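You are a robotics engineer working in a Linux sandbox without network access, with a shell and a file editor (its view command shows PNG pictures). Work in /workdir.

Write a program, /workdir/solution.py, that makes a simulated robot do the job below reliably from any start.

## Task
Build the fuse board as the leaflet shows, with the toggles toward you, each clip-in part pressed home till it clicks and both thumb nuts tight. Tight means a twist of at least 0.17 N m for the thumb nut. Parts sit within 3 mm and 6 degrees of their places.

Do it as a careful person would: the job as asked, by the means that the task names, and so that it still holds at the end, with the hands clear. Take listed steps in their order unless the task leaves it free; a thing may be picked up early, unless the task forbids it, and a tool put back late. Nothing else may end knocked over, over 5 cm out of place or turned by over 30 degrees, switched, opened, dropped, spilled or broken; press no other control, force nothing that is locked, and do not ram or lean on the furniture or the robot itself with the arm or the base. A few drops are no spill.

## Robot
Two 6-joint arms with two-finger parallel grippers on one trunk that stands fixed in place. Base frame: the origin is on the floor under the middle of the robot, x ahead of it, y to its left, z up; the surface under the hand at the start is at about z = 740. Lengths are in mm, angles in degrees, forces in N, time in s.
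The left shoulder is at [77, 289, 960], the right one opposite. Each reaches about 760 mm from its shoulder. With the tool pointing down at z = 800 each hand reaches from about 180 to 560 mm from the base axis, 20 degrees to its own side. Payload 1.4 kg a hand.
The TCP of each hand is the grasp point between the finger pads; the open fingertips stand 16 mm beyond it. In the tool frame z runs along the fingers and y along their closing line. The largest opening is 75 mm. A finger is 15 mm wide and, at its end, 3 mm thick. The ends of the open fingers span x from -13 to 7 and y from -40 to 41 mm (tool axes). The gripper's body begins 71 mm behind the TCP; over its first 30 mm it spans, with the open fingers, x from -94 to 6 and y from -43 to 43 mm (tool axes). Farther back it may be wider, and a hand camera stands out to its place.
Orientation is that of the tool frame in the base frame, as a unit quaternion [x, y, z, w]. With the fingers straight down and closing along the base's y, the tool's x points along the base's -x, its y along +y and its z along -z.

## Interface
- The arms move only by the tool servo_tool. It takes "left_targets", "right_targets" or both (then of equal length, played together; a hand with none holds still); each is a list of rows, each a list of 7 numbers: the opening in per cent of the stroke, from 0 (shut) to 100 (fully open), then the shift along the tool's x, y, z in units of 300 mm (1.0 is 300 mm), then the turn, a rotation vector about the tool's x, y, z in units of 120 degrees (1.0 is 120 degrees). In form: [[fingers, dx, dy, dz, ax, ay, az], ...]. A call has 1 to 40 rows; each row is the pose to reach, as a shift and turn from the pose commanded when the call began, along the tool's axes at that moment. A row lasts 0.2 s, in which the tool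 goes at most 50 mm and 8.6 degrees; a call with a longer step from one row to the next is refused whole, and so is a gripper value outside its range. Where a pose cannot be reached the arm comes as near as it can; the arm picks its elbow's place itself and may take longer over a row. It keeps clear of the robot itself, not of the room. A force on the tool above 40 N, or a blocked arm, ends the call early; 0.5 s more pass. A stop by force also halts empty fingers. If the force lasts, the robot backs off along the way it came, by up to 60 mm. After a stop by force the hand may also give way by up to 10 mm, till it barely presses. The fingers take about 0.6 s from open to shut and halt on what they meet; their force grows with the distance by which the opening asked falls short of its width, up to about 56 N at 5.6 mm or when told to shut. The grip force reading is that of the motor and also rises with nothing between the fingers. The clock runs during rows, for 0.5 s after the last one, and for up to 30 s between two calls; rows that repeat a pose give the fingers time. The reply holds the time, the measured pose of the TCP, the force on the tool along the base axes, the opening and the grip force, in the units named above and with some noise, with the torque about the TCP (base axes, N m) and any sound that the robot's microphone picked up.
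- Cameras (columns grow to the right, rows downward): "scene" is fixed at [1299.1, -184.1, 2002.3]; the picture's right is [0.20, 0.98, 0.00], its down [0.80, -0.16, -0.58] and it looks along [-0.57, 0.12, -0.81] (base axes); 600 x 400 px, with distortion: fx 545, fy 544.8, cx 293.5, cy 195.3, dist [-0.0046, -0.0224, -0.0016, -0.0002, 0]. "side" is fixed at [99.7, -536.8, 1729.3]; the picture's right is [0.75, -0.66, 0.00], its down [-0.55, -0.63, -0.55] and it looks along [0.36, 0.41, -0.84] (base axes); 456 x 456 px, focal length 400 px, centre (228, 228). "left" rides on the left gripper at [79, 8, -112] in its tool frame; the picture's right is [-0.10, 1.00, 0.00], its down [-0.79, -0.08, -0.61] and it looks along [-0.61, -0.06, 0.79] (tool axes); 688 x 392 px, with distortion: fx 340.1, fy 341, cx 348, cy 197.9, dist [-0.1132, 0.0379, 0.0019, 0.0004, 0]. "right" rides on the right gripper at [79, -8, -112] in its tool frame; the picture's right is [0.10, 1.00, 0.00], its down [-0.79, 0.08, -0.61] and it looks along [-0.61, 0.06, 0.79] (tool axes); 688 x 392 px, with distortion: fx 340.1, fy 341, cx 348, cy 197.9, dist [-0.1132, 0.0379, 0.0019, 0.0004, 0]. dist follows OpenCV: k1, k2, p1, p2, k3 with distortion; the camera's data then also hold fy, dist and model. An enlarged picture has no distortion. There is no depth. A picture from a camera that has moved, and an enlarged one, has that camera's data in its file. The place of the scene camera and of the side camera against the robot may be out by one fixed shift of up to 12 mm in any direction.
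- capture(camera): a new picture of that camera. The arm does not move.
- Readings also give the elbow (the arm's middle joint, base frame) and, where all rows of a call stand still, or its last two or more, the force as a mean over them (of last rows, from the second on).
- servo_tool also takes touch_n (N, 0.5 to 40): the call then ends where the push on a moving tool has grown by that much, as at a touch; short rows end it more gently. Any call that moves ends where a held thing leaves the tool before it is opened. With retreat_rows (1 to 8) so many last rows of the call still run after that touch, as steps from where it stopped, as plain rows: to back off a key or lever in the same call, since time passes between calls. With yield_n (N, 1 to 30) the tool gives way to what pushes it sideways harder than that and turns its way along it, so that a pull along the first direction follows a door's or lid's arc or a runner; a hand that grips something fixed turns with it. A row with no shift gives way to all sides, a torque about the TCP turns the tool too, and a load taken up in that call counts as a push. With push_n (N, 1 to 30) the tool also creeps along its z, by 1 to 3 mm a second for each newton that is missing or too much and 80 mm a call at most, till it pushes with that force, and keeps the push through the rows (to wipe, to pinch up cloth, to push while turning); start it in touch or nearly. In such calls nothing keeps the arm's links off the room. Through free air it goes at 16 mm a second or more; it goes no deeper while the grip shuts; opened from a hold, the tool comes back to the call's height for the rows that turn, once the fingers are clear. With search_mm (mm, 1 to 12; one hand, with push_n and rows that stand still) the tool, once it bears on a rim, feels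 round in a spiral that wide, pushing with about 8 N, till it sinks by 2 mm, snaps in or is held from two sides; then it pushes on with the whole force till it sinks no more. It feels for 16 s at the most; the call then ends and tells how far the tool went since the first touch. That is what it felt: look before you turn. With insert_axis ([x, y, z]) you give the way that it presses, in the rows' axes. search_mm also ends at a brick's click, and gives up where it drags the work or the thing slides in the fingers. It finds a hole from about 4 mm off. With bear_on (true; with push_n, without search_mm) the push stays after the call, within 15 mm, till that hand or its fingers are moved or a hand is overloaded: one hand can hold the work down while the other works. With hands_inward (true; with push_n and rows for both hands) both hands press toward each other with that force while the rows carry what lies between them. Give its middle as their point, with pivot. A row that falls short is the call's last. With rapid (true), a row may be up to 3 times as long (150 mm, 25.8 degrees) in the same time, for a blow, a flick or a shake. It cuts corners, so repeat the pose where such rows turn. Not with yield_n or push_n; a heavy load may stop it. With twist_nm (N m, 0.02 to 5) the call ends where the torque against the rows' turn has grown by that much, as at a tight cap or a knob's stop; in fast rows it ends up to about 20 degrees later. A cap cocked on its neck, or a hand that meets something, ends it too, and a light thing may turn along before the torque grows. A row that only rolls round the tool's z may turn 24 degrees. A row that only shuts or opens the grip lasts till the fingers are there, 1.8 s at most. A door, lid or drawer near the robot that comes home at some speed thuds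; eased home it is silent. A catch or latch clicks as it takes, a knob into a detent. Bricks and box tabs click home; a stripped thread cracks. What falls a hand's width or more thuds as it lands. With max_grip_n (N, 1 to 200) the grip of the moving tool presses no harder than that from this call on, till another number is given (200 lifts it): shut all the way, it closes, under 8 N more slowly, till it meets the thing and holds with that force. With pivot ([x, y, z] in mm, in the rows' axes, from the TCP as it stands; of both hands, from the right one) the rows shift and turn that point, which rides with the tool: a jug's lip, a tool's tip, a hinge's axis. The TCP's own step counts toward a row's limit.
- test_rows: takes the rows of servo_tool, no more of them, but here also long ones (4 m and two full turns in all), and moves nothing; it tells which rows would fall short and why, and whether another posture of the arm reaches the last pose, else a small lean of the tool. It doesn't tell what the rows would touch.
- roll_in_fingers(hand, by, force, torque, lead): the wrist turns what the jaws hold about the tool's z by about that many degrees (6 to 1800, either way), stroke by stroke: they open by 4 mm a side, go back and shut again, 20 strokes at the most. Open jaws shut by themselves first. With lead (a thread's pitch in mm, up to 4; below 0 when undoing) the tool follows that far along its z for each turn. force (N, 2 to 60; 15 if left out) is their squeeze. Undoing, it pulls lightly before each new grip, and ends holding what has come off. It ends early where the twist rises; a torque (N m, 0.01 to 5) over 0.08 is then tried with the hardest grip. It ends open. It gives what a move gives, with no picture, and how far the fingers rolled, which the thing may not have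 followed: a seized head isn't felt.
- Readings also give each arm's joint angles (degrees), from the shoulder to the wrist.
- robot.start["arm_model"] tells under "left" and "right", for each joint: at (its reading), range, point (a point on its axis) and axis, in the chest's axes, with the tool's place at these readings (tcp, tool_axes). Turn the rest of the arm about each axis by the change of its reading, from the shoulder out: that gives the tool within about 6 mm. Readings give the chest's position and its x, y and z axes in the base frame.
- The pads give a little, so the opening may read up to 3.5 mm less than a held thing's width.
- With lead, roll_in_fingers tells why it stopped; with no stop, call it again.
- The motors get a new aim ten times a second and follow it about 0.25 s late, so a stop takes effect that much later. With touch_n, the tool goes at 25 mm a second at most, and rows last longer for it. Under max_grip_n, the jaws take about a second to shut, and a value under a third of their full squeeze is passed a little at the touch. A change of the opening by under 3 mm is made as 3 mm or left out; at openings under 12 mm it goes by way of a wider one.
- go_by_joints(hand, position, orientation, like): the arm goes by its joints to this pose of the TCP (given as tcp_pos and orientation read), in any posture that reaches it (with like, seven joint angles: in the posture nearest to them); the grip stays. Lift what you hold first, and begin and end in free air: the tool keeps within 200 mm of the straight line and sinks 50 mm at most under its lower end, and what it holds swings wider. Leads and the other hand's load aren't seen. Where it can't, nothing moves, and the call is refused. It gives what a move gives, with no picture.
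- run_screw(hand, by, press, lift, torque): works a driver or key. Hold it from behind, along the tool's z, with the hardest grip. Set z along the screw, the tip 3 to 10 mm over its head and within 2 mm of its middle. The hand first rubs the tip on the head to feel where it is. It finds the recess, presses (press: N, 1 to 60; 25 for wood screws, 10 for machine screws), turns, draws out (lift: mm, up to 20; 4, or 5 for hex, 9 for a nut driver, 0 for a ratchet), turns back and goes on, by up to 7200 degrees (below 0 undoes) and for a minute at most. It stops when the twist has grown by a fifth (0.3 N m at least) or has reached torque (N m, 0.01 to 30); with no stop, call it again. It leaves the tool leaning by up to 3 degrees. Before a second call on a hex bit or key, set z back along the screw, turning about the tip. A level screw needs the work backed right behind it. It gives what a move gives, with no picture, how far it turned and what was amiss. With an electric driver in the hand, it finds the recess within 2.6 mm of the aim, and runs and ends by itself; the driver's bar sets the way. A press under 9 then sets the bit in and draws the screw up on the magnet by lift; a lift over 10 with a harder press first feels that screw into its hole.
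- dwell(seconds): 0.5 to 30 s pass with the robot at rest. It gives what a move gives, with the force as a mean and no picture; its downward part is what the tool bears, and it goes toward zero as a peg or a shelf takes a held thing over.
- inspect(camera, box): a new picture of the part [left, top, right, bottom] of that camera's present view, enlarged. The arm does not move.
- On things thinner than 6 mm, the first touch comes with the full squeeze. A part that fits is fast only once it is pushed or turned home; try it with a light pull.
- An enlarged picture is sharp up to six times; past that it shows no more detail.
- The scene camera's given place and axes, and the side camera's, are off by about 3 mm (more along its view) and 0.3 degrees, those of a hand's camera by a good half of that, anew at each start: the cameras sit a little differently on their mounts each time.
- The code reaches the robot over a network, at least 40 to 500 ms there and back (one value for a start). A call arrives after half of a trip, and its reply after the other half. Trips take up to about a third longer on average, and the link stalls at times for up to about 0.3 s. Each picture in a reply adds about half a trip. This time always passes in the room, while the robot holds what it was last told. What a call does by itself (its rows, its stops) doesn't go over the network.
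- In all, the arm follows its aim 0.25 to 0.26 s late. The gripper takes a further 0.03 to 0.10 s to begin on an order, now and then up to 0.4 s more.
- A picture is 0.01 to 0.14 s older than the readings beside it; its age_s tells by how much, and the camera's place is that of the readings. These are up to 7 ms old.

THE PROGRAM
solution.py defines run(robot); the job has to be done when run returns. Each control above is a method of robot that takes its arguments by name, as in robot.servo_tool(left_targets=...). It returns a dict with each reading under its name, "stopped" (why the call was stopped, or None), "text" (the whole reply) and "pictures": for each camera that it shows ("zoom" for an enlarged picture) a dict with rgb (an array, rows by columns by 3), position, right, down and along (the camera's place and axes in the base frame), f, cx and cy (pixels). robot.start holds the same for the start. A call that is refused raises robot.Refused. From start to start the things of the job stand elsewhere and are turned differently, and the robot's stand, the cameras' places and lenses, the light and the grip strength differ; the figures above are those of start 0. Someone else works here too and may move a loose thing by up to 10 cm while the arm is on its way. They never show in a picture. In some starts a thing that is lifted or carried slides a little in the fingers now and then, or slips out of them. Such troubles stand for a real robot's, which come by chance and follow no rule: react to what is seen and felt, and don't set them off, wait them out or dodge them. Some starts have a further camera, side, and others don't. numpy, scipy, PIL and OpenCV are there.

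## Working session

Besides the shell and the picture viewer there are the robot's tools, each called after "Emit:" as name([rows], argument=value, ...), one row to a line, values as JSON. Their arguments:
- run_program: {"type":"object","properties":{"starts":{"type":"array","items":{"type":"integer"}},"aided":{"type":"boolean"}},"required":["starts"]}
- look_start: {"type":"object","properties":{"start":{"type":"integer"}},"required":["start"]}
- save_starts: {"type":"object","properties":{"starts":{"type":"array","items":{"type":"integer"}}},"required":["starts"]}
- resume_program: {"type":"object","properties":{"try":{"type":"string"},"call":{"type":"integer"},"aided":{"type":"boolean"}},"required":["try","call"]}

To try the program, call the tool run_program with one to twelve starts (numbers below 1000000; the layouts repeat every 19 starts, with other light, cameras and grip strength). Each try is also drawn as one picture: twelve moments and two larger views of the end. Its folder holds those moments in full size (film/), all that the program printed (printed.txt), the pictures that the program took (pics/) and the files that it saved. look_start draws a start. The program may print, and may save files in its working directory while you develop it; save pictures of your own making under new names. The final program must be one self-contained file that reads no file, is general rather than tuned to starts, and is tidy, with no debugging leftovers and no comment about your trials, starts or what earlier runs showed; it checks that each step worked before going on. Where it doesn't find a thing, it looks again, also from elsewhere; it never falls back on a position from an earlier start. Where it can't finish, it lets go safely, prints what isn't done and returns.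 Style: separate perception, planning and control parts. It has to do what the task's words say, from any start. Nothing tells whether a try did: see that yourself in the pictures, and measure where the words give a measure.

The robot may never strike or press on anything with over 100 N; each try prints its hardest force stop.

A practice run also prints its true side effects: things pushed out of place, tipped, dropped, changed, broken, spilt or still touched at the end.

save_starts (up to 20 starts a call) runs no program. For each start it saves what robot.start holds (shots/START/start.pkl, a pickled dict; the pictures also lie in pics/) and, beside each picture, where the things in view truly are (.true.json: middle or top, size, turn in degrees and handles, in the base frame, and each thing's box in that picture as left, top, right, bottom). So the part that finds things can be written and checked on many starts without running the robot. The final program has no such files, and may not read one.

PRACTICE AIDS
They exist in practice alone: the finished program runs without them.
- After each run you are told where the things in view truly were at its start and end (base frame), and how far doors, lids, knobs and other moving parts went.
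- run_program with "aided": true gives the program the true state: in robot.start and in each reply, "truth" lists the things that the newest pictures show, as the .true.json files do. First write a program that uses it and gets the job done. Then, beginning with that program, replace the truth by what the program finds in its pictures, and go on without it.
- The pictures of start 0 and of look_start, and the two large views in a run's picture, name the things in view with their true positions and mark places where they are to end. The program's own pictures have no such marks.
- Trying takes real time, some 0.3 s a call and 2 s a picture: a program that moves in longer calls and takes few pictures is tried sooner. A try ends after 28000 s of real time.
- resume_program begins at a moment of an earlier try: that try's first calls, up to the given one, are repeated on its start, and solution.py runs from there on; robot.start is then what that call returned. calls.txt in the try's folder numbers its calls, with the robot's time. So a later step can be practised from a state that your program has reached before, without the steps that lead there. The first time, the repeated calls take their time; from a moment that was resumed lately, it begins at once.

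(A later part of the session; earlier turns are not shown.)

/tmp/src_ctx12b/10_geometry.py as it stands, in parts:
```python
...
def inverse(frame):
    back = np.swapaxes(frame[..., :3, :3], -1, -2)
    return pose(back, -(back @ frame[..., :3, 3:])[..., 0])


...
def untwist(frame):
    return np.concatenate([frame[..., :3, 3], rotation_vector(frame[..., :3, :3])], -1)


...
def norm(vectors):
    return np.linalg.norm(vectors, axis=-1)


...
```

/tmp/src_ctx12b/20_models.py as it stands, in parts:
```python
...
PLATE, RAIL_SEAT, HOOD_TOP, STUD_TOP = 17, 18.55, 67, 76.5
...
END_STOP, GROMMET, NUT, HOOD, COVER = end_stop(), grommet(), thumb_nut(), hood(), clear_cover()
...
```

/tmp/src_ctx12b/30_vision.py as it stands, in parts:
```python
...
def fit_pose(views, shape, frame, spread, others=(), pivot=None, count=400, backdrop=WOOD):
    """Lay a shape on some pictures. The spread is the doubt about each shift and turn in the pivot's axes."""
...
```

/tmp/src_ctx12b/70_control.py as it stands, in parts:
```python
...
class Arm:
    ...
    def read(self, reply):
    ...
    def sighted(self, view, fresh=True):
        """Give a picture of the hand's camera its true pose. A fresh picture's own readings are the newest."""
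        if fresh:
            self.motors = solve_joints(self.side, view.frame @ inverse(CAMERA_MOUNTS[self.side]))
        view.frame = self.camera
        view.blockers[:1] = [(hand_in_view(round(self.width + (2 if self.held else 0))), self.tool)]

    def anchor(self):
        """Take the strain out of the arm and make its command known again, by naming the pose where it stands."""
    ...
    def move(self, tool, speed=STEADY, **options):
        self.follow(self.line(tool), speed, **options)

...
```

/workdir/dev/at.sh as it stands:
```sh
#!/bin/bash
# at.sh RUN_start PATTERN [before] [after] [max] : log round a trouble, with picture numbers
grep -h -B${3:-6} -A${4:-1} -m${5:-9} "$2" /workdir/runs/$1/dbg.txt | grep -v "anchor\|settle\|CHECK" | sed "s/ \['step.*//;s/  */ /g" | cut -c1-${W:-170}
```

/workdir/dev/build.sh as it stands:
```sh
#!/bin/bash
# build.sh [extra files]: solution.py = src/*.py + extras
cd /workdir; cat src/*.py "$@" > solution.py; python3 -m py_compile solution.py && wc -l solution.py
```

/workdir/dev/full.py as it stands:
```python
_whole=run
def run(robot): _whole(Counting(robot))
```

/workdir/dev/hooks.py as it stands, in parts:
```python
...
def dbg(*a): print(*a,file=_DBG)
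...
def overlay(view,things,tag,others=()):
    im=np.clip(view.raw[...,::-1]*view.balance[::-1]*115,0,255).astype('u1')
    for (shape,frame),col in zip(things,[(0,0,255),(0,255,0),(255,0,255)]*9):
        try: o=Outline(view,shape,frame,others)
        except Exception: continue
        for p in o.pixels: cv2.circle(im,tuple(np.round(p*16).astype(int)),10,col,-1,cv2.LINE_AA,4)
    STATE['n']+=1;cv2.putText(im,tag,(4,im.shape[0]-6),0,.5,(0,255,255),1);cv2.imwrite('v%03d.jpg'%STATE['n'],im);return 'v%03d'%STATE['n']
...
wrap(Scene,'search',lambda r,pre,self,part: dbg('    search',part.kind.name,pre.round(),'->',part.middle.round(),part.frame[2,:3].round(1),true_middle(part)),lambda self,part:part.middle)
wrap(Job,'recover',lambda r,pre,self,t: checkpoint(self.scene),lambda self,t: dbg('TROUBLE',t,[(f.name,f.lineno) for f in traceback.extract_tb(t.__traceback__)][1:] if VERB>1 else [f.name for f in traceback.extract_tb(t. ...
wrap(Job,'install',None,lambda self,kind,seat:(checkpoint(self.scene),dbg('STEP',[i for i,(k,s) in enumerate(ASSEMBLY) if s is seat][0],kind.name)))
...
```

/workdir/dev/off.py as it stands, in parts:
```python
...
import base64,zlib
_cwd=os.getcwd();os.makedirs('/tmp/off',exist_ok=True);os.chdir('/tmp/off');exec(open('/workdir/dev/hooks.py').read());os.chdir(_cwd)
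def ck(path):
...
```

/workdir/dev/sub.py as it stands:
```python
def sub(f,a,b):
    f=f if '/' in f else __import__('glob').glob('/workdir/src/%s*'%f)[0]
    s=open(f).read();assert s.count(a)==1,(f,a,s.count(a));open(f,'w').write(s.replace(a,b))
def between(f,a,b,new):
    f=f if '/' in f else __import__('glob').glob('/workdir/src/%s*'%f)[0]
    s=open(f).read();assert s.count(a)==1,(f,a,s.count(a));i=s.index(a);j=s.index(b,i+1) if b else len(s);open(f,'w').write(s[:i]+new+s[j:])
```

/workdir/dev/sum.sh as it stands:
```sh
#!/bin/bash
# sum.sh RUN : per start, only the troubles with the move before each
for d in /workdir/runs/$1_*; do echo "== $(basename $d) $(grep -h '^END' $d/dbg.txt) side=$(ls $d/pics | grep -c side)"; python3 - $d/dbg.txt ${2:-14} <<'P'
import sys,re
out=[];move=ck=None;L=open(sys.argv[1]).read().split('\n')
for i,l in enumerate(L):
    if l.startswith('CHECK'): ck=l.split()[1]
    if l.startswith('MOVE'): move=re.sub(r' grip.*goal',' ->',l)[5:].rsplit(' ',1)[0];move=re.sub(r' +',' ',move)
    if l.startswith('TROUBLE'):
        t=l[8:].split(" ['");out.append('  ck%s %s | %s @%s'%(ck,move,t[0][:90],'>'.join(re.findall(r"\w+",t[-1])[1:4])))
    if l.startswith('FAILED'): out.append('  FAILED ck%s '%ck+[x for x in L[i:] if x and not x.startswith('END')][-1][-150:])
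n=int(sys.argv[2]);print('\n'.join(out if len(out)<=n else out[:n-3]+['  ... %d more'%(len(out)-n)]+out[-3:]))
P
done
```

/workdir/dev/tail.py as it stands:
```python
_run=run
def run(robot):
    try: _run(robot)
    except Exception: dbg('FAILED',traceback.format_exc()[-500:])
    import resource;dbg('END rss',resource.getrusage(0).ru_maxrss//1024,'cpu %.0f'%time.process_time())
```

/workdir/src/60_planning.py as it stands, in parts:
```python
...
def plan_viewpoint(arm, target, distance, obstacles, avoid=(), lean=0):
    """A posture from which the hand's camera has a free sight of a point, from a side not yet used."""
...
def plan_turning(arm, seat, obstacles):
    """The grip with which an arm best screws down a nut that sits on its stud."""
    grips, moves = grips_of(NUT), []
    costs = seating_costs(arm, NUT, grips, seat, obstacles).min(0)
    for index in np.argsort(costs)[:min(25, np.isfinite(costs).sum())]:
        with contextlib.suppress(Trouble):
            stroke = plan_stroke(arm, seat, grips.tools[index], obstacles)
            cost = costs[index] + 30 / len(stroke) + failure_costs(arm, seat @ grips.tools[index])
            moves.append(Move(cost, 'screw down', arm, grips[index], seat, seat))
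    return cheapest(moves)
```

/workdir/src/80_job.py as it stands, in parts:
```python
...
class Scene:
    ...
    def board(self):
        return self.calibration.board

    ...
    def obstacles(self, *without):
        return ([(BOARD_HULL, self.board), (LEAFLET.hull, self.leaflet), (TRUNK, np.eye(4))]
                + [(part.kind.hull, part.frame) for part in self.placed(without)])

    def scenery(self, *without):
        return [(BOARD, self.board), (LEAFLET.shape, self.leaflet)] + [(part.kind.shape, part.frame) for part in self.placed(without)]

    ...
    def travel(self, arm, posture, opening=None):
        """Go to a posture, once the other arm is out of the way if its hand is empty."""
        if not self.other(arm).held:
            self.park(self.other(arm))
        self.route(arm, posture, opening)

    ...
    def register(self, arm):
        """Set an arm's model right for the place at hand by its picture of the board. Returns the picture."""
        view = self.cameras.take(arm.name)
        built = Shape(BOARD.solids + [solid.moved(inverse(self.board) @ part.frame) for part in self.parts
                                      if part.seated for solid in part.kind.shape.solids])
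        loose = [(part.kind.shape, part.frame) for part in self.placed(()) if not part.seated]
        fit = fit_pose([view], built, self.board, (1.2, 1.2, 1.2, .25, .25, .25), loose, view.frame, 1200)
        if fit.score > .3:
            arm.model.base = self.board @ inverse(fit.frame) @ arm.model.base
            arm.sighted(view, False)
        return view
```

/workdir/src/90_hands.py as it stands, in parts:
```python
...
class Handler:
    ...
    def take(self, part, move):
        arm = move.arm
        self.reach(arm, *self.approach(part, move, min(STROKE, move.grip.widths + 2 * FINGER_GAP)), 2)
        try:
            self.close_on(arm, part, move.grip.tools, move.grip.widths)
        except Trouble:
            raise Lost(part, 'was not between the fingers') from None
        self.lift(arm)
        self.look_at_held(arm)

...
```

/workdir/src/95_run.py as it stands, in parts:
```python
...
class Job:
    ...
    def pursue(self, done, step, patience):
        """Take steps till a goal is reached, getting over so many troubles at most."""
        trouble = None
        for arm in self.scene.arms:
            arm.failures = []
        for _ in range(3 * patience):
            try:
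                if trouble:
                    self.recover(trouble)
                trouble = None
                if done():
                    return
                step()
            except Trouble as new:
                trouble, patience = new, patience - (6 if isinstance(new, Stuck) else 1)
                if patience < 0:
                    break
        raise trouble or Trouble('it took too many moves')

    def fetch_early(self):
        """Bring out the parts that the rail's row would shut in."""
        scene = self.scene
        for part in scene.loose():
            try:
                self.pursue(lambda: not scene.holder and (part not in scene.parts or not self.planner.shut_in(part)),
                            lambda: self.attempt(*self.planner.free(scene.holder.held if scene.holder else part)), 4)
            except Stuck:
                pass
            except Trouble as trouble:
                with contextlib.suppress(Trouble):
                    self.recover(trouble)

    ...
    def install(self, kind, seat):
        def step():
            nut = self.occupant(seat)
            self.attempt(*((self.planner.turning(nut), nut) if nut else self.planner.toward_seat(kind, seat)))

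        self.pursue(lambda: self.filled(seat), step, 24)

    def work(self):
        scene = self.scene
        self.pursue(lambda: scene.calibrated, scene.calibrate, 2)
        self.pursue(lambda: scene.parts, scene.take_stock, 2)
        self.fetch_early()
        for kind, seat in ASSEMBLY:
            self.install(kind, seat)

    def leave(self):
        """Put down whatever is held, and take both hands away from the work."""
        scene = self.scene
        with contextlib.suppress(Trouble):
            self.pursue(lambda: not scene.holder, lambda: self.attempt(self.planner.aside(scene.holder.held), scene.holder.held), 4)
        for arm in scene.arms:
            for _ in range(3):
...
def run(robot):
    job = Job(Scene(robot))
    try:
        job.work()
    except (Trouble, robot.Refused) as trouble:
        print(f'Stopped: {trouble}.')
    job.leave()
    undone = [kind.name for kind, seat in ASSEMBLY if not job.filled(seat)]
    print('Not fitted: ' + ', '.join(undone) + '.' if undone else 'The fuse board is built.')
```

```bash
cd /workdir; sed -n '/^def fit_pose/,/^def /p' src/30_vision.py; grep -n "def distance_between" -A8 src/*.py; grep -n "class Trouble" -A22 src/*.py
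```

```text
def fit_pose(views, shape, frame, spread, others=(), pivot=None, count=400, backdrop=WOOD):
    """Lay a shape on some pictures. The spread is the doubt about each shift and turn in the pivot's axes."""
    pivot = shift(apply(frame, shape.middle)) if pivot is None else pivot
    spread, step = np.array(spread, float), np.zeros(6)

    def traced():
        placed = pivot @ twist(step) @ inverse(pivot) @ frame
        outlines = [Outline(view, shape, placed, others, count, backdrop) for view in views]
        return outlines, np.vstack([np.zeros((0, 6))] + [outline.motion(placed, pivot @ shift(step[:3])) for outline in outlines])

    for doubt in (spread, .3 * spread, .1 * spread):
        outlines, motion = traced()
        pixels = np.sqrt(np.mean((motion * doubt) ** 2) * 6) if len(motion) > 12 else 0
        if pixels < 2.5:
            break
        step += search_step(outlines, motion, doubt, int(np.clip(pixels / 4.5 + 1, 2, 8)))
    for blur, reach in ((2, 4), (1, 5), (1, 3)):
        if len(motion) <= 12:
            return Fit(frame, 0, np.zeros((6, 6)), 0)
        offsets, strengths = map(np.vstack, zip(*(outline.candidates(reach, blur) for outline in outlines)))
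        trust = np.concatenate([outline.weights for outline in outlines])
        change = np.zeros(6)
        for width in np.geomspace(reach * blur / 2.5, blur * .8, 8):
            misses = offsets - (motion @ change)[:, None]
            votes = strengths * np.exp(-.5 * (misses / width) ** 2)
            support = votes.sum(1)
            weights = trust * support / (support + .15) * .3 / width ** 2
            information = (motion.T * weights) @ motion
            pull = motion.T @ (weights * (votes * misses).sum(1) / (support + 1e-9)) - (step + change) / spread ** 2
            change += np.linalg.solve(information + np.diag(spread ** -2), pull)
        step += change
        score, points = np.average(support, weights=trust), len(motion)
        if reach > 3:
            outlines, motion = traced()
    return Fit(pivot @ twist(step) @ inverse(pivot) @ frame, score, information, points)


def doubt_matrix(spread, stretch):
src/50_survey.py:173:def distance_between(kind, first, second):
src/50_survey.py-174-    """How far a part's corners go from one pose to another, or to one that looks the same."""
src/50_survey.py-175-    return norm(apply(first @ kind.twins, kind.hull.corners) - apply(second, kind.hull.corners)).max(1).min()
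src/50_survey.py-176-
src/50_survey.py-177-
src/50_survey.py-178-def flat_spread(doubt, turn):
src/50_survey.py-179-    return doubt, doubt, .1, .1, .1, turn
src/50_survey.py-180-
src/50_survey.py-181-
src/10_geometry.py:13:class Trouble(Exception):
src/10_geometry.py-14-    """A step did not go as planned."""
src/10_geometry.py-15-
src/10_geometry.py-16-
src/10_geometry.py-17-class Stuck(Trouble):
src/10_geometry.py-18-    """No move was found for the scene as it is believed to be."""
src/10_geometry.py-19-
src/10_geometry.py-20-
src/10_geometry.py-21-class Lost(Trouble):
src/10_geometry.py-22-    """A part is not where it was thought to be."""
src/10_geometry.py-23-
src/10_geometry.py-24-    def __init__(self, part, how):
src/10_geometry.py-25-        super().__init__(f'the {part.kind.name} {how}')
src/10_geometry.py-26-        self.part = part
src/10_geometry.py-27-
src/10_geometry.py-28-
src/10_geometry.py-29-# ======================================================================================
src/10_geometry.py-30-# Geometry. Lengths are in mm, angles in degrees, poses are 4 x 4 matrices.
src/10_geometry.py-31-# ======================================================================================
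src/10_geometry.py-32-
src/10_geometry.py-33-X, Y, Z = np.eye(3)
src/10_geometry.py-34-
src/10_geometry.py-35-
```

```bash
cd /workdir; python3 - <<'E'
exec(open('dev/sub.py').read())
sub('80','''            arm.sighted(view, False)
        return view
''','''            arm.sighted(view, False)
        return view

    def measure(self, parts):
        """Look at the board from both sides. Returns how far each of some fitted parts is from its place, in mm and degrees."""
        views, misses = [], []
        for arm in self.arms:
            self.travel(arm, plan_viewpoint(arm, self.board[:3, 3] + HOOD_TOP * Z, 280, self.obstacles(), lean=24))
            views.append(self.register(arm))
        for part in parts:
            fit = fit_pose(views, part.kind.shape, part.frame, (2, 2, 2, 1, 1, .01 if part.kind.round else 1), self.scenery(part))
            misses.append(norm(untwist(inverse(part.frame) @ fit.frame).reshape(2, 3)))
        return misses
''')
sub('95','''            self.install(kind, seat)

''','''            self.install(kind, seat)
        self.report([part for part in scene.parts if part.kind in (HOOD, NUT, COVER)])

    def report(self, parts):
        for part, (distance, angle) in zip(parts, self.scene.measure(parts)):
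            print(f'The {part.kind.name} is seen {distance:.1f} mm and {angle:.1f} degrees from its place.')

''')
sub('95','''            except Trouble as new:
                trouble, patience = new, patience''','''            except Exception as new:
                trouble, patience = new, patience''')
sub('95','''        except Trouble:
            move.arm.failures''','''        except Exception:
            move.arm.failures''')
sub('95','''            except Trouble as trouble:
                with contextlib.suppress(Trouble):''','''            except Exception as trouble:
                with contextlib.suppress(Exception):''')
sub('95','''        with contextlib.suppress(Trouble):
            self.pursue(lambda: not scene.holder,''','''        with contextlib.suppress(Exception):
            self.pursue(lambda: not scene.holder,''')
sub('95','''                with contextlib.suppress(Trouble):
                    arm.anchor()''','''                with contextlib.suppress(Exception):
                    arm.anchor()''')
sub('95','''    except (Trouble, robot.Refused) as trouble:''','''    except Exception as trouble:''')
s=open('dev/hooks.py').read()
s=s.replace("lambda self,t: dbg('TROUBLE',t,","lambda self,t: dbg('TROUBLE',t if isinstance(t,Trouble) else 'BUG '+repr(t)+str([(f.name,f.lineno) for f in traceback.extract_tb(t.__traceback__)][-3:]),")
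open('dev/hooks.py','w').write(s)
E
echo "VERB=0" > dev/blob.py; dev/build.sh dev/hooks.py dev/full.py dev/blob.py dev/tail.py; python3 -c "
for s in (200,204,206,209,218,219,223,225,226,227): print(s,s%19,end='; ')"
```

```text
2994 solution.py
200 10; 204 14; 206 16; 209 0; 218 9; 219 10; 223 14; 225 16; 226 17; 227 18; 
```

Emit:
run_program(starts=[200,204,206,218,210,214,216,222], aided=true)

```text
start 200: the program ran to its end; ended at 3019 s after 1337 calls; force stops 0; side effects: none; picture: runs/061_start200/film.png
truly, at the start (base frame, mm): fuse board hood middle [732.0, 245.0, 772.0], turned 132.0 degrees; red toggle main switch middle [671.0, -318.0, 758.0], turned -27.0 degrees; blue toggle safety switch middle [736.0, -559.0, 758.0], turned 67.0 degrees; green toggle breaker middle [371.0, -462.0, 776.0], turned -55.0 degrees; orange toggle breaker middle [358.0, -365.0, 776.0], turned -89.0 degrees; black toggle breaker middle [453.0, -527.0, 776.0], turned -86.0 degrees; black toggle breaker middle [502.0, -468.0, 776.0], turned -105.0 degrees; purple toggle breaker middle [455.0, -326.0, 776.0], turned -97.0 degrees; yellow toggle breaker middle [619.0, -548.0, 776.0], turned -78.0 degrees; end stop middle [635.0, -204.0, 745.0], turned 71.0 degrees; end stop middle [595.0, -436.0, 745.0], turned 76.0 degrees; blue terminal bar middle [305.0, -131.0, 747.0], turned -171.0 degrees; green terminal bar middle [310.0, -547.0, 747.0], turned 13.0 degrees; cable grommet middle [628.0, -32.0, 752.0], turned -1.0 degrees; cable grommet middle [249.0, -61.0, 752.0], turned -88.0 degrees; cable grommet middle [474.0, 179.0, 752.0], turned -150.0 degrees
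truly, at the end (base frame, mm): fuse board hood middle [484.0, -101.0, 789.0], turned 90.0 degrees; red toggle main switch middle [485.0, -28.0, 796.0], turned -90.0 degrees; blue toggle safety switch middle [485.0, -64.0, 796.0], turned -90.0 degrees; green toggle breaker middle [485.0, -91.0, 796.0], turned -90.0 degrees; orange toggle breaker middle [485.0, -109.0, 796.0], turned -90.0 degrees; black toggle breaker middle [485.0, -145.0, 796.0], turned -90.0 degrees; black toggle breaker middle [485.0, -127.0, 796.0], turned -90.0 degrees; purple toggle breaker middle [485.0, -163.0, 796.0], turned -90.0 degrees; yellow toggle breaker middle [485.0, -181.0, 796.0], turned -90.0 degrees; end stop middle [485.0, -196.0, 777.0], turned -90.0 degrees; end stop middle [485.0, -4.0, 777.0], turned 91.0 degrees; blue terminal bar middle [413.0, -54.0, 769.0], turned -90.0 degrees; green terminal bar middle [413.0, -150.0, 769.0], turned 91.0 degrees; cable grommet middle [553.0, -100.0, 770.0], turned -76.0 degrees; cable grommet middle [553.0, -40.0, 770.0], turned -176.0 degrees; cable grommet middle [553.0, -160.0, 770.0], turned -137.0 degrees
The hood is seen 0.3 mm and 0.6 degrees from its place.
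The clear cover is seen 3.5 mm and 0.3 degrees from its place.
The thumb nut is seen 1.1 mm and 0.1 degrees from its place.
The thumb nut is seen 0.3 mm and 0.3 degrees from its place.
The fuse board is built.

start 204: the program ran to its end; ended at 2751 s after 1337 calls; force stops 0; side effects: none; picture: runs/061_start204/film.png
truly, at the start (base frame, mm): fuse board hood middle [671.0, 313.0, 772.0], turned -10.0 degrees; red toggle main switch middle [581.0, -282.0, 758.0], turned -88.0 degrees; blue toggle safety switch middle [420.0, -555.0, 758.0], turned -53.0 degrees; green toggle breaker middle [502.0, -398.0, 776.0], turned -97.0 degrees; orange toggle breaker middle [521.0, -211.0, 776.0], turned -89.0 degrees; black toggle breaker middle [484.0, -441.0, 776.0], turned -93.0 degrees; black toggle breaker middle [604.0, -433.0, 776.0], turned -100.0 degrees; purple toggle breaker middle [470.0, -290.0, 776.0], turned -116.0 degrees; yellow toggle breaker middle [577.0, -492.0, 776.0], turned -85.0 degrees; end stop middle [302.0, -432.0, 745.0], turned 59.0 degrees; end stop middle [317.0, -139.0, 745.0], turned -136.0 degrees; blue terminal bar middle [803.0, -369.0, 747.0], turned 140.0 degrees; green terminal bar middle [387.0, -291.0, 747.0], turned -95.0 degrees; cable grommet middle [399.0, 304.0, 752.0], turned 0.0 degrees; cable grommet middle [436.0, 413.0, 752.0], turned -1.0 degrees; cable grommet middle [274.0, 303.0, 752.0], turned 154.0 degrees
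truly, at the end (base frame, mm): fuse board hood middle [484.0, -50.0, 789.0], turned -90.0 degrees; red toggle main switch middle [485.0, 22.0, 796.0], turned -90.0 degrees; blue toggle safety switch middle [485.0, -14.0, 796.0], turned -90.0 degrees; green toggle breaker middle [485.0, -41.0, 796.0], turned -90.0 degrees; orange toggle breaker middle [485.0, -59.0, 796.0], turned -90.0 degrees; black toggle breaker middle [485.0, -77.0, 796.0], turned -90.0 degrees; black toggle breaker middle [485.0, -95.0, 796.0], turned -90.0 degrees; purple toggle breaker middle [485.0, -113.0, 796.0], turned -90.0 degrees; yellow toggle breaker middle [485.0, -131.0, 796.0], turned -90.0 degrees; end stop middle [485.0, -145.0, 777.0], turned -90.0 degrees; blue terminal bar middle [413.0, -4.0, 769.0], turned 91.0 degrees; cable grommet middle [553.0, -50.0, 770.0], turned -66.0 degrees; cable grommet middle [553.0, 10.0, 770.0], turned -58.0 degrees; cable grommet middle [553.0, -110.0, 770.0], turned 145.0 degrees; thumb nut middle [421.0, 62.0, 815.0], turned -91.0 degrees; thumb nut middle [549.0, -162.0, 815.0], turned -39.0 degrees
The hood is seen 0.4 mm and 0.1 degrees from its place.
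The clear cover is seen 3.0 mm and 0.9 degrees from its place.
The thumb nut is seen 0.8 mm and 0.1 degrees from its place.
The thumb nut is seen 0.4 mm and 0.1 degrees from its place.
The fuse board is built.

start 206: the program ran to its end; ended at 3017 s after 1373 calls; force stops 0; side effects: none; picture: runs/061_start206/film.png
truly, at the start (base frame, mm): fuse board hood middle [778.0, 214.0, 772.0], turned 161.0 degrees; red toggle main switch middle [650.0, -128.0, 758.0], turned -56.0 degrees; blue toggle safety switch middle [634.0, -361.0, 758.0], turned -150.0 degrees; green toggle breaker middle [369.0, -387.0, 776.0], turned -89.0 degrees; orange toggle breaker middle [548.0, -271.0, 776.0], turned -80.0 degrees; black toggle breaker middle [415.0, -513.0, 776.0], turned -83.0 degrees; black toggle breaker middle [587.0, -451.0, 776.0], turned -99.0 degrees; purple toggle breaker middle [472.0, -361.0, 776.0], turned -74.0 degrees; yellow toggle breaker middle [583.0, -553.0, 776.0], turned -64.0 degrees; end stop middle [340.0, -29.0, 745.0], turned -171.0 degrees; end stop middle [662.0, 40.0, 745.0], turned -108.0 degrees; blue terminal bar middle [703.0, -496.0, 747.0], turned 116.0 degrees; green terminal bar middle [397.0, -595.0, 747.0], turned 60.0 degrees; cable grommet middle [353.0, -210.0, 752.0], turned -30.0 degrees; cable grommet middle [425.0, 438.0, 752.0], turned 126.0 degrees; cable grommet middle [217.0, 98.0, 752.0], turned 150.0 degrees
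truly, at the end (base frame, mm): fuse board hood middle [485.0, -101.0, 789.0], turned 90.0 degrees; red toggle main switch middle [485.0, -28.0, 795.0], turned -90.0 degrees; blue toggle safety switch middle [485.0, -64.0, 796.0], turned -90.0 degrees; green toggle breaker middle [485.0, -91.0, 796.0], turned -90.0 degrees; orange toggle breaker middle [485.0, -109.0, 796.0], turned -90.0 degrees; black toggle breaker middle [485.0, -127.0, 796.0], turned -90.0 degrees; black toggle breaker middle [485.0, -145.0, 796.0], turned -90.0 degrees; purple toggle breaker middle [485.0, -163.0, 796.0], turned -90.0 degrees; yellow toggle breaker middle [485.0, -181.0, 796.0], turned -90.0 degrees; end stop middle [485.0, -4.0, 777.0], turned 91.0 degrees; end stop middle [485.0, -195.0, 777.0], turned -89.0 degrees; blue terminal bar middle [413.0, -54.0, 769.0], turned 90.0 degrees; green terminal bar middle [413.0, -150.0, 769.0], turned 90.0 degrees; cable grommet middle [553.0, -40.0, 770.0], turned 8.0 degrees; thumb nut middle [421.0, 12.0, 815.0], turned -39.0 degrees; thumb nut middle [549.0, -212.0, 815.0], turned -133.0 degrees
The hood is seen 0.3 mm and 0.5 degrees from its place.
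The clear cover is seen 3.1 mm and 0.3 degrees from its place.
The thumb nut is seen 1.2 mm and 0.5 degrees from its place.
The thumb nut is seen 1.2 mm and 0.3 degrees from its place.
The fuse board is built.

start 218: the program ran to its end; ended at 4252 s after 1796 calls; force stops 0; side effects: none; picture: runs/061_start218/film.png
truly, at the start (base frame, mm): fuse board hood middle [767.0, 414.0, 772.0], turned 86.0 degrees; red toggle main switch middle [797.0, -389.0, 758.0], turned -46.0 degrees; blue toggle safety switch middle [422.0, -166.0, 758.0], turned 156.0 degrees; green toggle breaker middle [495.0, -315.0, 776.0], turned -88.0 degrees; orange toggle breaker middle [546.0, -200.0, 776.0], turned -114.0 degrees; black toggle breaker middle [533.0, -385.0, 776.0], turned -80.0 degrees; black toggle breaker middle [668.0, -276.0, 776.0], turned -77.0 degrees; purple toggle breaker middle [501.0, -279.0, 776.0], turned -89.0 degrees; yellow toggle breaker middle [662.0, -404.0, 776.0], turned -96.0 degrees; end stop middle [684.0, -206.0, 745.0], turned 171.0 degrees; end stop middle [290.0, -91.0, 745.0], turned -156.0 degrees; blue terminal bar middle [323.0, 44.0, 747.0], turned 68.0 degrees; green terminal bar middle [400.0, -332.0, 747.0], turned -60.0 degrees; cable grommet middle [317.0, 353.0, 752.0], turned 129.0 degrees; cable grommet middle [254.0, 242.0, 752.0], turned 130.0 degrees; cable grommet middle [680.0, 75.0, 752.0], turned 49.0 degrees
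truly, at the end (base frame, mm): fuse board hood middle [535.0, 51.0, 789.0], turned 90.0 degrees; red toggle main switch middle [535.0, 122.0, 796.0], turned -90.0 degrees; blue toggle safety switch middle [535.0, 86.0, 796.0], turned -90.0 degrees; green toggle breaker middle [535.0, 59.0, 796.0], turned -90.0 degrees; orange toggle breaker middle [535.0, 41.0, 796.0], turned -90.0 degrees; black toggle breaker middle [535.0, 23.0, 796.0], turned -90.0 degrees; black toggle breaker middle [535.0, 5.0, 795.0], turned -90.0 degrees; purple toggle breaker middle [535.0, -13.0, 795.0], turned -90.0 degrees; yellow toggle breaker middle [535.0, -31.0, 796.0], turned -90.0 degrees; end stop middle [535.0, -45.0, 778.0], turned 90.0 degrees; end stop middle [535.0, 146.0, 777.0], turned -90.0 degrees; blue terminal bar middle [463.0, 96.0, 769.0], turned 90.0 degrees; green terminal bar middle [463.0, 0.0, 769.0], turned 90.0 degrees; cable grommet middle [603.0, 110.0, 770.0], turned 98.0 degrees; cable grommet middle [603.0, 50.0, 770.0], turned -149.0 degrees; cable grommet middle [603.0, -10.0, 770.0], turned -62.0 degrees
The clear cover is seen 1.8 mm and 0.3 degrees from its place.
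The thumb nut is seen 0.6 mm and 0.2 degrees from its place.
The thumb nut is seen 0.4 mm and 0.2 degrees from its place.
The hood is seen 0.2 mm and 0.1 degrees from its place.
The fuse board is built.

start 210: the program ran to its end; ended at 1133 s after 535 calls; force stops 0; side effects: none; picture: runs/061_start210/film.png
truly, at the start (base frame, mm): fuse board hood middle [686.0, 351.0, 772.0], turned -112.0 degrees; red toggle main switch middle [397.0, -534.0, 758.0], turned 87.0 degrees; blue toggle safety switch middle [514.0, -578.0, 758.0], turned -135.0 degrees; green toggle breaker middle [477.0, -399.0, 776.0], turned -72.0 degrees; orange toggle breaker middle [572.0, -317.0, 776.0], turned -119.0 degrees; black toggle breaker middle [426.0, -461.0, 776.0], turned -100.0 degrees; black toggle breaker middle [609.0, -413.0, 776.0], turned -111.0 degrees; purple toggle breaker middle [440.0, -245.0, 776.0], turned -107.0 degrees; yellow toggle breaker middle [632.0, -518.0, 776.0], turned -55.0 degrees; end stop middle [635.0, -241.0, 745.0], turned -54.0 degrees; end stop middle [622.0, -26.0, 745.0], turned 179.0 degrees; blue terminal bar middle [299.0, -307.0, 747.0], turned -153.0 degrees; green terminal bar middle [379.0, -340.0, 747.0], turned -96.0 degrees; cable grommet middle [338.0, 9.0, 752.0], turned -111.0 degrees; cable grommet middle [525.0, 131.0, 752.0], turned -124.0 degrees; cable grommet middle [306.0, 327.0, 752.0], turned 102.0 degrees
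truly, at the end (base frame, mm): fuse board hood middle [686.0, 351.0, 772.0], turned -112.0 degrees; red toggle main switch middle [485.0, 22.0, 796.0], turned -90.0 degrees; blue toggle safety switch middle [485.0, -14.0, 796.0], turned -90.0 degrees; green toggle breaker middle [485.0, -41.0, 796.0], turned -90.0 degrees; orange toggle breaker middle [572.0, -317.0, 776.0], turned -119.0 degrees; black toggle breaker middle [426.0, -461.0, 776.0], turned -100.0 degrees; black toggle breaker middle [609.0, -413.0, 776.0], turned -111.0 degrees; purple toggle breaker middle [440.0, -245.0, 776.0], turned -107.0 degrees; yellow toggle breaker middle [632.0, -518.0, 776.0], turned -55.0 degrees; end stop middle [635.0, -241.0, 745.0], turned -54.0 degrees; end stop middle [485.0, 46.0, 777.0], turned 90.0 degrees; blue terminal bar middle [413.0, -4.0, 769.0], turned -90.0 degrees; green terminal bar middle [413.0, -100.0, 769.0], turned -90.0 degrees; cable grommet middle [553.0, 10.0, 770.0], turned -64.0 degrees; cable grommet middle [553.0, -50.0, 770.0], turned 142.0 degrees; cable grommet middle [553.0, -110.0, 770.0], turned 171.0 degrees
Stopped: the right hand has no straight way in.
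Not fitted: green breaker, orange breaker, black breaker, black breaker, purple breaker, yellow breaker, end stop, hood, thumb nut, thumb nut, clear cover.

start 214: the program ran to its end; ended at 3415 s after 1546 calls; force stops 0; side effects: none; picture: runs/061_start214/film.png
truly, at the start (base frame, mm): fuse board hood middle [652.0, 335.0, 772.0], turned -97.0 degrees; red toggle main switch middle [543.0, -540.0, 758.0], turned -48.0 degrees; blue toggle safety switch middle [589.0, -262.0, 758.0], turned -120.0 degrees; green toggle breaker middle [364.0, -321.0, 776.0], turned -58.0 degrees; orange toggle breaker middle [459.0, -235.0, 776.0], turned -81.0 degrees; black toggle breaker middle [487.0, -407.0, 776.0], turned -73.0 degrees; black toggle breaker middle [634.0, -366.0, 776.0], turned -71.0 degrees; purple toggle breaker middle [472.0, -322.0, 776.0], turned -79.0 degrees; yellow toggle breaker middle [601.0, -442.0, 776.0], turned -108.0 degrees; end stop middle [632.0, -1.0, 745.0], turned 153.0 degrees; end stop middle [637.0, -82.0, 745.0], turned 44.0 degrees; blue terminal bar middle [290.0, -112.0, 747.0], turned -49.0 degrees; green terminal bar middle [286.0, -208.0, 747.0], turned -26.0 degrees; cable grommet middle [266.0, 355.0, 752.0], turned -30.0 degrees; cable grommet middle [508.0, 186.0, 752.0], turned -79.0 degrees; cable grommet middle [351.0, 163.0, 752.0], turned -94.0 degrees
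truly, at the end (base frame, mm): fuse board hood middle [485.0, 0.0, 789.0], turned 90.0 degrees; red toggle main switch middle [485.0, 72.0, 796.0], turned -91.0 degrees; blue toggle safety switch middle [485.0, 36.0, 796.0], turned -91.0 degrees; green toggle breaker middle [485.0, 9.0, 796.0], turned -90.0 degrees; orange toggle breaker middle [485.0, -9.0, 796.0], turned -90.0 degrees; black toggle breaker middle [485.0, -27.0, 796.0], turned -90.0 degrees; black toggle breaker middle [485.0, -45.0, 796.0], turned -90.0 degrees; purple toggle breaker middle [485.0, -63.0, 796.0], turned -90.0 degrees; yellow toggle breaker middle [485.0, -81.0, 796.0], turned -90.0 degrees; end stop middle [485.0, 96.0, 777.0], turned -91.0 degrees; end stop middle [485.0, -95.0, 777.0], turned -90.0 degrees; green terminal bar middle [413.0, -50.0, 769.0], turned 90.0 degrees; cable grommet middle [553.0, -60.0, 770.0], turned -84.0 degrees; cable grommet middle [553.0, 0.0, 770.0], turned -102.0 degrees; cable grommet middle [553.0, 60.0, 770.0], turned -130.0 degrees; thumb nut middle [421.0, 112.0, 815.0], turned 87.0 degrees
The hood is seen 0.2 mm and 0.1 degrees from its place.
The thumb nut is seen 0.3 mm and 0.2 degrees from its place.
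The thumb nut is seen 0.8 mm and 0.2 degrees from its place.
The clear cover is seen 4.2 mm and 1.2 degrees from its place.
The fuse board is built.

start 216: the program ran to its end; ended at 3292 s after 1588 calls; force stops 0; side effects: none; picture: runs/061_start216/film.png
truly, at the start (base frame, mm): fuse board hood middle [774.0, 390.0, 772.0], turned -105.0 degrees; red toggle main switch middle [377.0, 34.0, 776.0], turned 142.0 degrees; blue toggle safety switch middle [650.0, -203.0, 758.0], turned 125.0 degrees; green toggle breaker middle [541.0, -289.0, 776.0], turned -87.0 degrees; orange toggle breaker middle [489.0, -150.0, 776.0], turned -105.0 degrees; black toggle breaker middle [499.0, -352.0, 776.0], turned -98.0 degrees; black toggle breaker middle [653.0, -336.0, 776.0], turned -81.0 degrees; purple toggle breaker middle [458.0, -201.0, 776.0], turned -100.0 degrees; yellow toggle breaker middle [720.0, -418.0, 776.0], turned -74.0 degrees; end stop middle [419.0, -270.0, 745.0], turned -91.0 degrees; end stop middle [721.0, -32.0, 745.0], turned 151.0 degrees; blue terminal bar middle [255.0, -187.0, 747.0], turned 124.0 degrees; green terminal bar middle [271.0, -381.0, 747.0], turned 71.0 degrees; cable grommet middle [336.0, 256.0, 752.0], turned 137.0 degrees; cable grommet middle [425.0, 365.0, 752.0], turned 44.0 degrees; cable grommet middle [584.0, 530.0, 752.0], turned -144.0 degrees
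truly, at the end (base frame, mm): fuse board hood middle [535.0, 51.0, 789.0], turned 90.0 degrees; red toggle main switch middle [535.0, 122.0, 796.0], turned -91.0 degrees; blue toggle safety switch middle [535.0, 86.0, 796.0], turned -91.0 degrees; green toggle breaker middle [535.0, 59.0, 796.0], turned -90.0 degrees; orange toggle breaker middle [535.0, 41.0, 796.0], turned -91.0 degrees; black toggle breaker middle [535.0, 23.0, 796.0], turned -90.0 degrees; black toggle breaker middle [535.0, 5.0, 796.0], turned -90.0 degrees; purple toggle breaker middle [535.0, -13.0, 796.0], turned -90.0 degrees; yellow toggle breaker middle [535.0, -31.0, 795.0], turned -90.0 degrees; end stop middle [535.0, 146.0, 777.0], turned -90.0 degrees; end stop middle [535.0, -46.0, 777.0], turned 90.0 degrees; blue terminal bar middle [463.0, 96.0, 769.0], turned -90.0 degrees; green terminal bar middle [463.0, 0.0, 769.0], turned 90.0 degrees; cable grommet middle [603.0, -10.0, 770.0], turned 140.0 degrees; cable grommet middle [603.0, 110.0, 770.0], turned -15.0 degrees; cable grommet middle [603.0, 50.0, 770.0], turned 160.0 degrees
The clear cover is seen 2.5 mm and 0.4 degrees from its place.
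The thumb nut is seen 0.6 mm and 0.2 degrees from its place.
The thumb nut is seen 0.6 mm and 0.2 degrees from its place.
The hood is seen 0.3 mm and 0.2 degrees from its place.
The fuse board is built.

start 222: the program ran to its end; ended at 3560 s after 1539 calls; force stops 0; side effects: none; picture: runs/061_start222/film.png
truly, at the start (base frame, mm): fuse board hood middle [723.0, 357.0, 772.0], turned -144.0 degrees; red toggle main switch middle [247.0, -330.0, 758.0], turned -171.0 degrees; blue toggle safety switch middle [330.0, -496.0, 758.0], turned 110.0 degrees; green toggle breaker middle [355.0, -341.0, 776.0], turned -99.0 degrees; orange toggle breaker middle [507.0, -171.0, 776.0], turned -87.0 degrees; black toggle breaker middle [497.0, -338.0, 776.0], turned -86.0 degrees; black toggle breaker middle [508.0, -405.0, 776.0], turned -89.0 degrees; purple toggle breaker middle [572.0, -239.0, 776.0], turned -59.0 degrees; yellow toggle breaker middle [616.0, -408.0, 776.0], turned -74.0 degrees; end stop middle [286.0, 37.0, 745.0], turned 9.0 degrees; end stop middle [636.0, -127.0, 745.0], turned -85.0 degrees; blue terminal bar middle [395.0, -234.0, 747.0], turned 23.0 degrees; green terminal bar middle [355.0, -43.0, 747.0], turned -84.0 degrees; cable grommet middle [434.0, 214.0, 752.0], turned -42.0 degrees; cable grommet middle [312.0, 100.0, 752.0], turned -20.0 degrees; cable grommet middle [205.0, 278.0, 752.0], turned -178.0 degrees
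truly, at the end (base frame, mm): fuse board hood middle [485.0, 1.0, 789.0], turned 90.0 degrees; red toggle main switch middle [485.0, 72.0, 796.0], turned -90.0 degrees; blue toggle safety switch middle [485.0, 36.0, 796.0], turned -90.0 degrees; green toggle breaker middle [485.0, 9.0, 795.0], turned -90.0 degrees; orange toggle breaker middle [485.0, -9.0, 795.0], turned -91.0 degrees; black toggle breaker middle [485.0, -45.0, 795.0], turned -91.0 degrees; black toggle breaker middle [485.0, -27.0, 795.0], turned -91.0 degrees; purple toggle breaker middle [485.0, -63.0, 796.0], turned -91.0 degrees; yellow toggle breaker middle [485.0, -81.0, 796.0], turned -90.0 degrees; end stop middle [485.0, 96.0, 777.0], turned 90.0 degrees; end stop middle [485.0, -95.0, 777.0], turned -91.0 degrees; blue terminal bar middle [413.0, 46.0, 769.0], turned 90.0 degrees; green terminal bar middle [413.0, -50.0, 769.0], turned -90.0 degrees; cable grommet middle [553.0, 60.0, 770.0], turned -54.0 degrees; cable grommet middle [553.0, 0.0, 770.0], turned 17.0 degrees; thumb nut middle [549.0, -112.0, 815.0], turned 101.0 degrees
The hood is seen 0.2 mm and 0.1 degrees from its place.
The clear cover is seen 7.2 mm and 5.4 degrees from its place.
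The thumb nut is seen 0.7 mm and 0.2 degrees from its place.
The thumb nut is seen 1.0 mm and 0.1 degrees from its place.
The fuse board is built.
```

```bash
cd /workdir; dev/sum.sh 061 7 | cut -c1-200; W=150 dev/at.sh 061_start210 "no straight way" 16 3 1
```

```text
== 061_start200 END rss 606 cpu 324 side=2
  ck332 end stop right set down 7.0 at [ 311. -618.] -> [ 275. -200.7 740. ] | the end stop is not where it was @attempt>carry_out>take
  ck813 end stop right set down 12.1 at [ 633. -205.] -> [ 292.6 -485.4 744.9] | the end stop is not where it was @attempt>carry_out>take
  ck824 end stop right set down 12.6 at [ 633. -205.] -> [ 301. -360.1 744.9] | the end stop is not where it was @attempt>carry_out>set_down
== 061_start204 END rss 485 cpu 304 side=2
  ck598 green breaker right seat 3.6 at [ 502. -400.] -> [484.8 -42. 758.5] | the right hand has no straight way in @attempt>carry_out>clip_in
== 061_start206 END rss 610 cpu 252 side=2
  ck163 blue terminal bar left seat 3.6 at [382. 83.] -> [412.1 -54.7 756.9] | the blue terminal bar did not click @attempt>carry_out>clip_in
  ck187 blue terminal bar left seat 5.9 at [411. -53.] -> [412.1 -54.7 756.9] | the left hand cannot reach a pose @attempt>carry_out>clip_in
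== 061_start210 END rss 489 cpu 129 side=2
  ck505 green breaker right seat 4.1 at [ 477. -399.] -> [484. -40.6 758.5] | the right hand has no straight way in @attempt>carry_out>clip_in
  ck505 green breaker right seat 4.1 at [ 477. -399.] -> [484. -40.6 758.5] | the right hand has no straight way in @withdraw>plan_approach
  ck505 green breaker right seat 4.1 at [ 477. -399.] -> [484. -40.6 758.5] | the right hand has no straight way in @withdraw>plan_approach
  ck505 green breaker right seat 4.1 at [ 477. -399.] -> [484. -40.6 758.5] | the right hand has no straight way in @withdraw>plan_approach
  ... 17 more
  ck505 green breaker right seat 4.1 at [ 477. -399.] -> [484. -40.6 758.5] | the right hand has no straight way in @withdraw>plan_approach
  ck505 green breaker right seat 4.1 at [ 477. -399.] -> [484. -40.6 758.5] | the right hand has no straight way in @withdraw>plan_approach
  ck505 green breaker right seat 4.1 at [ 477. -399.] -> [484. -40.6 758.5] | the right hand has no straight way in @withdraw>plan_approach
== 061_start214 END rss 581 cpu 264 side=2
  ck148 green terminal bar right hand over 8.8 at [ 285. -208.] -> [377.2 72.5 951.1] | the green terminal bar has slipped from the fingers @attempt>carry_out>take
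  ck995 hood left hand over 10.5 at [650. 337.] -> [420.3 -0.3 909.7] | the left hand cannot reach a pose @attempt>carry_out>take
  ck1001 hood left hand over 11.9 at [652. 336.] -> [416.5 -5.3 909.1] | the left arm fell short @attempt>carry_out>hand_over
  ck1001 hood left hand over 11.9 at [652. 336.] -> [416.5 -5.3 909.1] | the left arm fell short @withdraw>move>follow
  ck1455 clear cover left seat 3.7 at [484. 363.] -> [484.1 0.8 806.9] | the clear cover has slipped from the fingers @attempt>carry_out>clip_in
== 061_start216 END rss 484 cpu 275 side=2
  ck372 end stop right set down 7.6 at [ 417. -271.] -> [285.1 -85.4 740. ] | the end stop is not where it was @attempt>carry_out>set_down
  ck895 end stop right seat 4.8 at [287. 159.] -> [533.6 -45.8 758.6] | the end stop did not click @attempt>carry_out>clip_in
  ck927 end stop right seat 7.5 at [533. -46.] -> [533.6 -45.8 758.6] | the end stop did not click @attempt>carry_out>clip_in
== 061_start218 END rss 585 cpu 451 side=2
  ckNone grommet left drag 37.4 at [679. 75.] -> [679.1 224.7 740. ] | the grommet did not follow the fingers @attempt>carry_out>drag
  ck112 grommet left drag 36.9 at [681. 69.] -> [681.3 229.7 748.4] | the grommet did not follow the fingers @attempt>carry_out>drag
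  ck141 grommet left drag 32.5 at [688. 122.] -> [674.5 253.2 754. ] | the grommet is not where it was @attempt>carry_out>drag
  ck494 red main switch right drag 33.8 at [ 796. -390.] -> [ 724.5 -326.2 757.9] | stopped in row 5 (right hand): the arm was blocked (hand on something outside); the comman @attempt>carry_out>drag
  ... 7 more
  ck1042 end stop right seat 8.1 at [535. -46.] -> [533.6 -45.3 758.8] | the end stop did not click @attempt>carry_out>clip_in
  ck1104 end stop right seat 6.3 at [ 319. -226.] -> [533.6 -45.3 758.8] | the end stop did not click @attempt>carry_out>clip_in
  ck1152 end stop right seat 7.5 at [ 319. -294.] -> [533.6 -45.3 758.8] | the end stop did not click @attempt>carry_out>clip_in
== 061_start222 END rss 480 cpu 280 side=2
  ck132 green terminal bar left hand over 7.9 at [354. -42.] -> [378.1 -70.9 952.4] | the green terminal bar is not where it was @attempt>carry_out>take
  ck582 black breaker right seat 3.9 at [ 505. -405.] -> [484.9 -26.3 758.5] | the black breaker did not click @attempt>carry_out>clip_in
  ck793 yellow breaker right seat 2.8 at [ 429. -283.] -> [485.1 -80.3 758.5] | the yellow breaker cannot be held still over its seat @attempt>carry_out>clip_in
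  ck832 yellow breaker right seat 5.9 at [503. -81.] -> [485.1 -80.3 758.5] | the yellow breaker cannot be held still over its seat @attempt>carry_out>clip_in
  ck871 yellow breaker right set down 5.0 at [ 454. -487.] -> [ 464.1 -423.2 740. ] | the yellow breaker is not where it was @attempt>carry_out>set_down
  ck1011 end stop right seat 5.8 at [ 310. -481.] -> [485.1 -94.3 758.5] | the end stop did not click @attempt>carry_out>clip_in
  ck1073 hood left seat 3.4 at [721. 358.] -> [484.8 0.7 756.9] | stopped in row 8 (left hand): the arm was blocked; the commanded pose is now the measured  @attempt>carry_out>lay_on
 match right 0.64 n485 [ 0. -0.1 -0.2 0. -0.1 -0. ] v123
 refit [-0. -0. -0. 0. -0.1 -0. ] TRUE-est [ 0.7 -0.1 -0.2] tilt 6 yaw -90.0
 measured [ 6.7 2.2 89.5 -6.2 -0.4 -0. ]
 at [ 4.4 1.6 18.6 -6.2 -0.1 0. ] [0.3, -0.6, 0.2] [ 23. 52. 62. 69. 80. 113.]
 register [ 0.6 0.8 -2.1 -0.1 -0.1 0.1] v124
 match right 0.62 n350 [ 0.1 -0. -0.2 -0. -0. -0.1] v125
 refit [-0. -0. 0. -0. -0. -0.] TRUE-est [ 0.1 -0.6 -0.1] tilt 6 yaw -90.0
 measured [ 5.1 3. 20.4 -6. -0.2 0. ]
 at [-1.5 2. 20.5 -6.1 0.4 -0.1] [-7.7, -6.2, -1.5] 
 at [-2.2 3.6 4. -6. 0.3 -0.2] [2.8, -1.8, 5.8] 
 at [-1.4 -3.9 3.1 -6.5 0.2 0.1] [8.3, 0.8, 0.9] 
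 at [-2.5 -1.1 2.4 -0.2 0.5 -0.4] [6.9, -1.6, 2.0] 
 said[528] heard: snap
 grip right (57.5,) 57.3 0.0
TROUBLE the right hand has no straight way in
TROUBLE the right hand has no straight way in ['recover', 'withdraw', 'plan_approach']
TROUBLE the right hand has no straight way in ['recover', 'withdraw', 'plan_approach']
TROUBLE the right hand has no straight way in ['recover', 'withdraw', 'plan_approach']
```

```bash
cd /workdir; python3 - <<'E'
import glob,cv2,numpy as np
ims=[]
for s in (222,214,218):
    fs=sorted(glob.glob(f'runs/061_start{s}/pics/*.png'),key=lambda f:int(f.split('/')[-1].split('_')[0]))[-2:];print(fs)
    ims.append(np.hstack([cv2.resize(cv2.imread(f)[0:300,130:560],None,fx=1.75,fy=1.75,interpolation=cv2.INTER_CUBIC) for f in fs]))
cv2.imwrite('/tmp/m.jpg',np.vstack(ims))
E
```

```text
['runs/061_start222/pics/1606_left.png', 'runs/061_start222/pics/1611_right.png']
['runs/061_start214/pics/1614_left.png', 'runs/061_start214/pics/1619_right.png']
['runs/061_start218/pics/1866_left.png', 'runs/061_start218/pics/1872_right.png']
```

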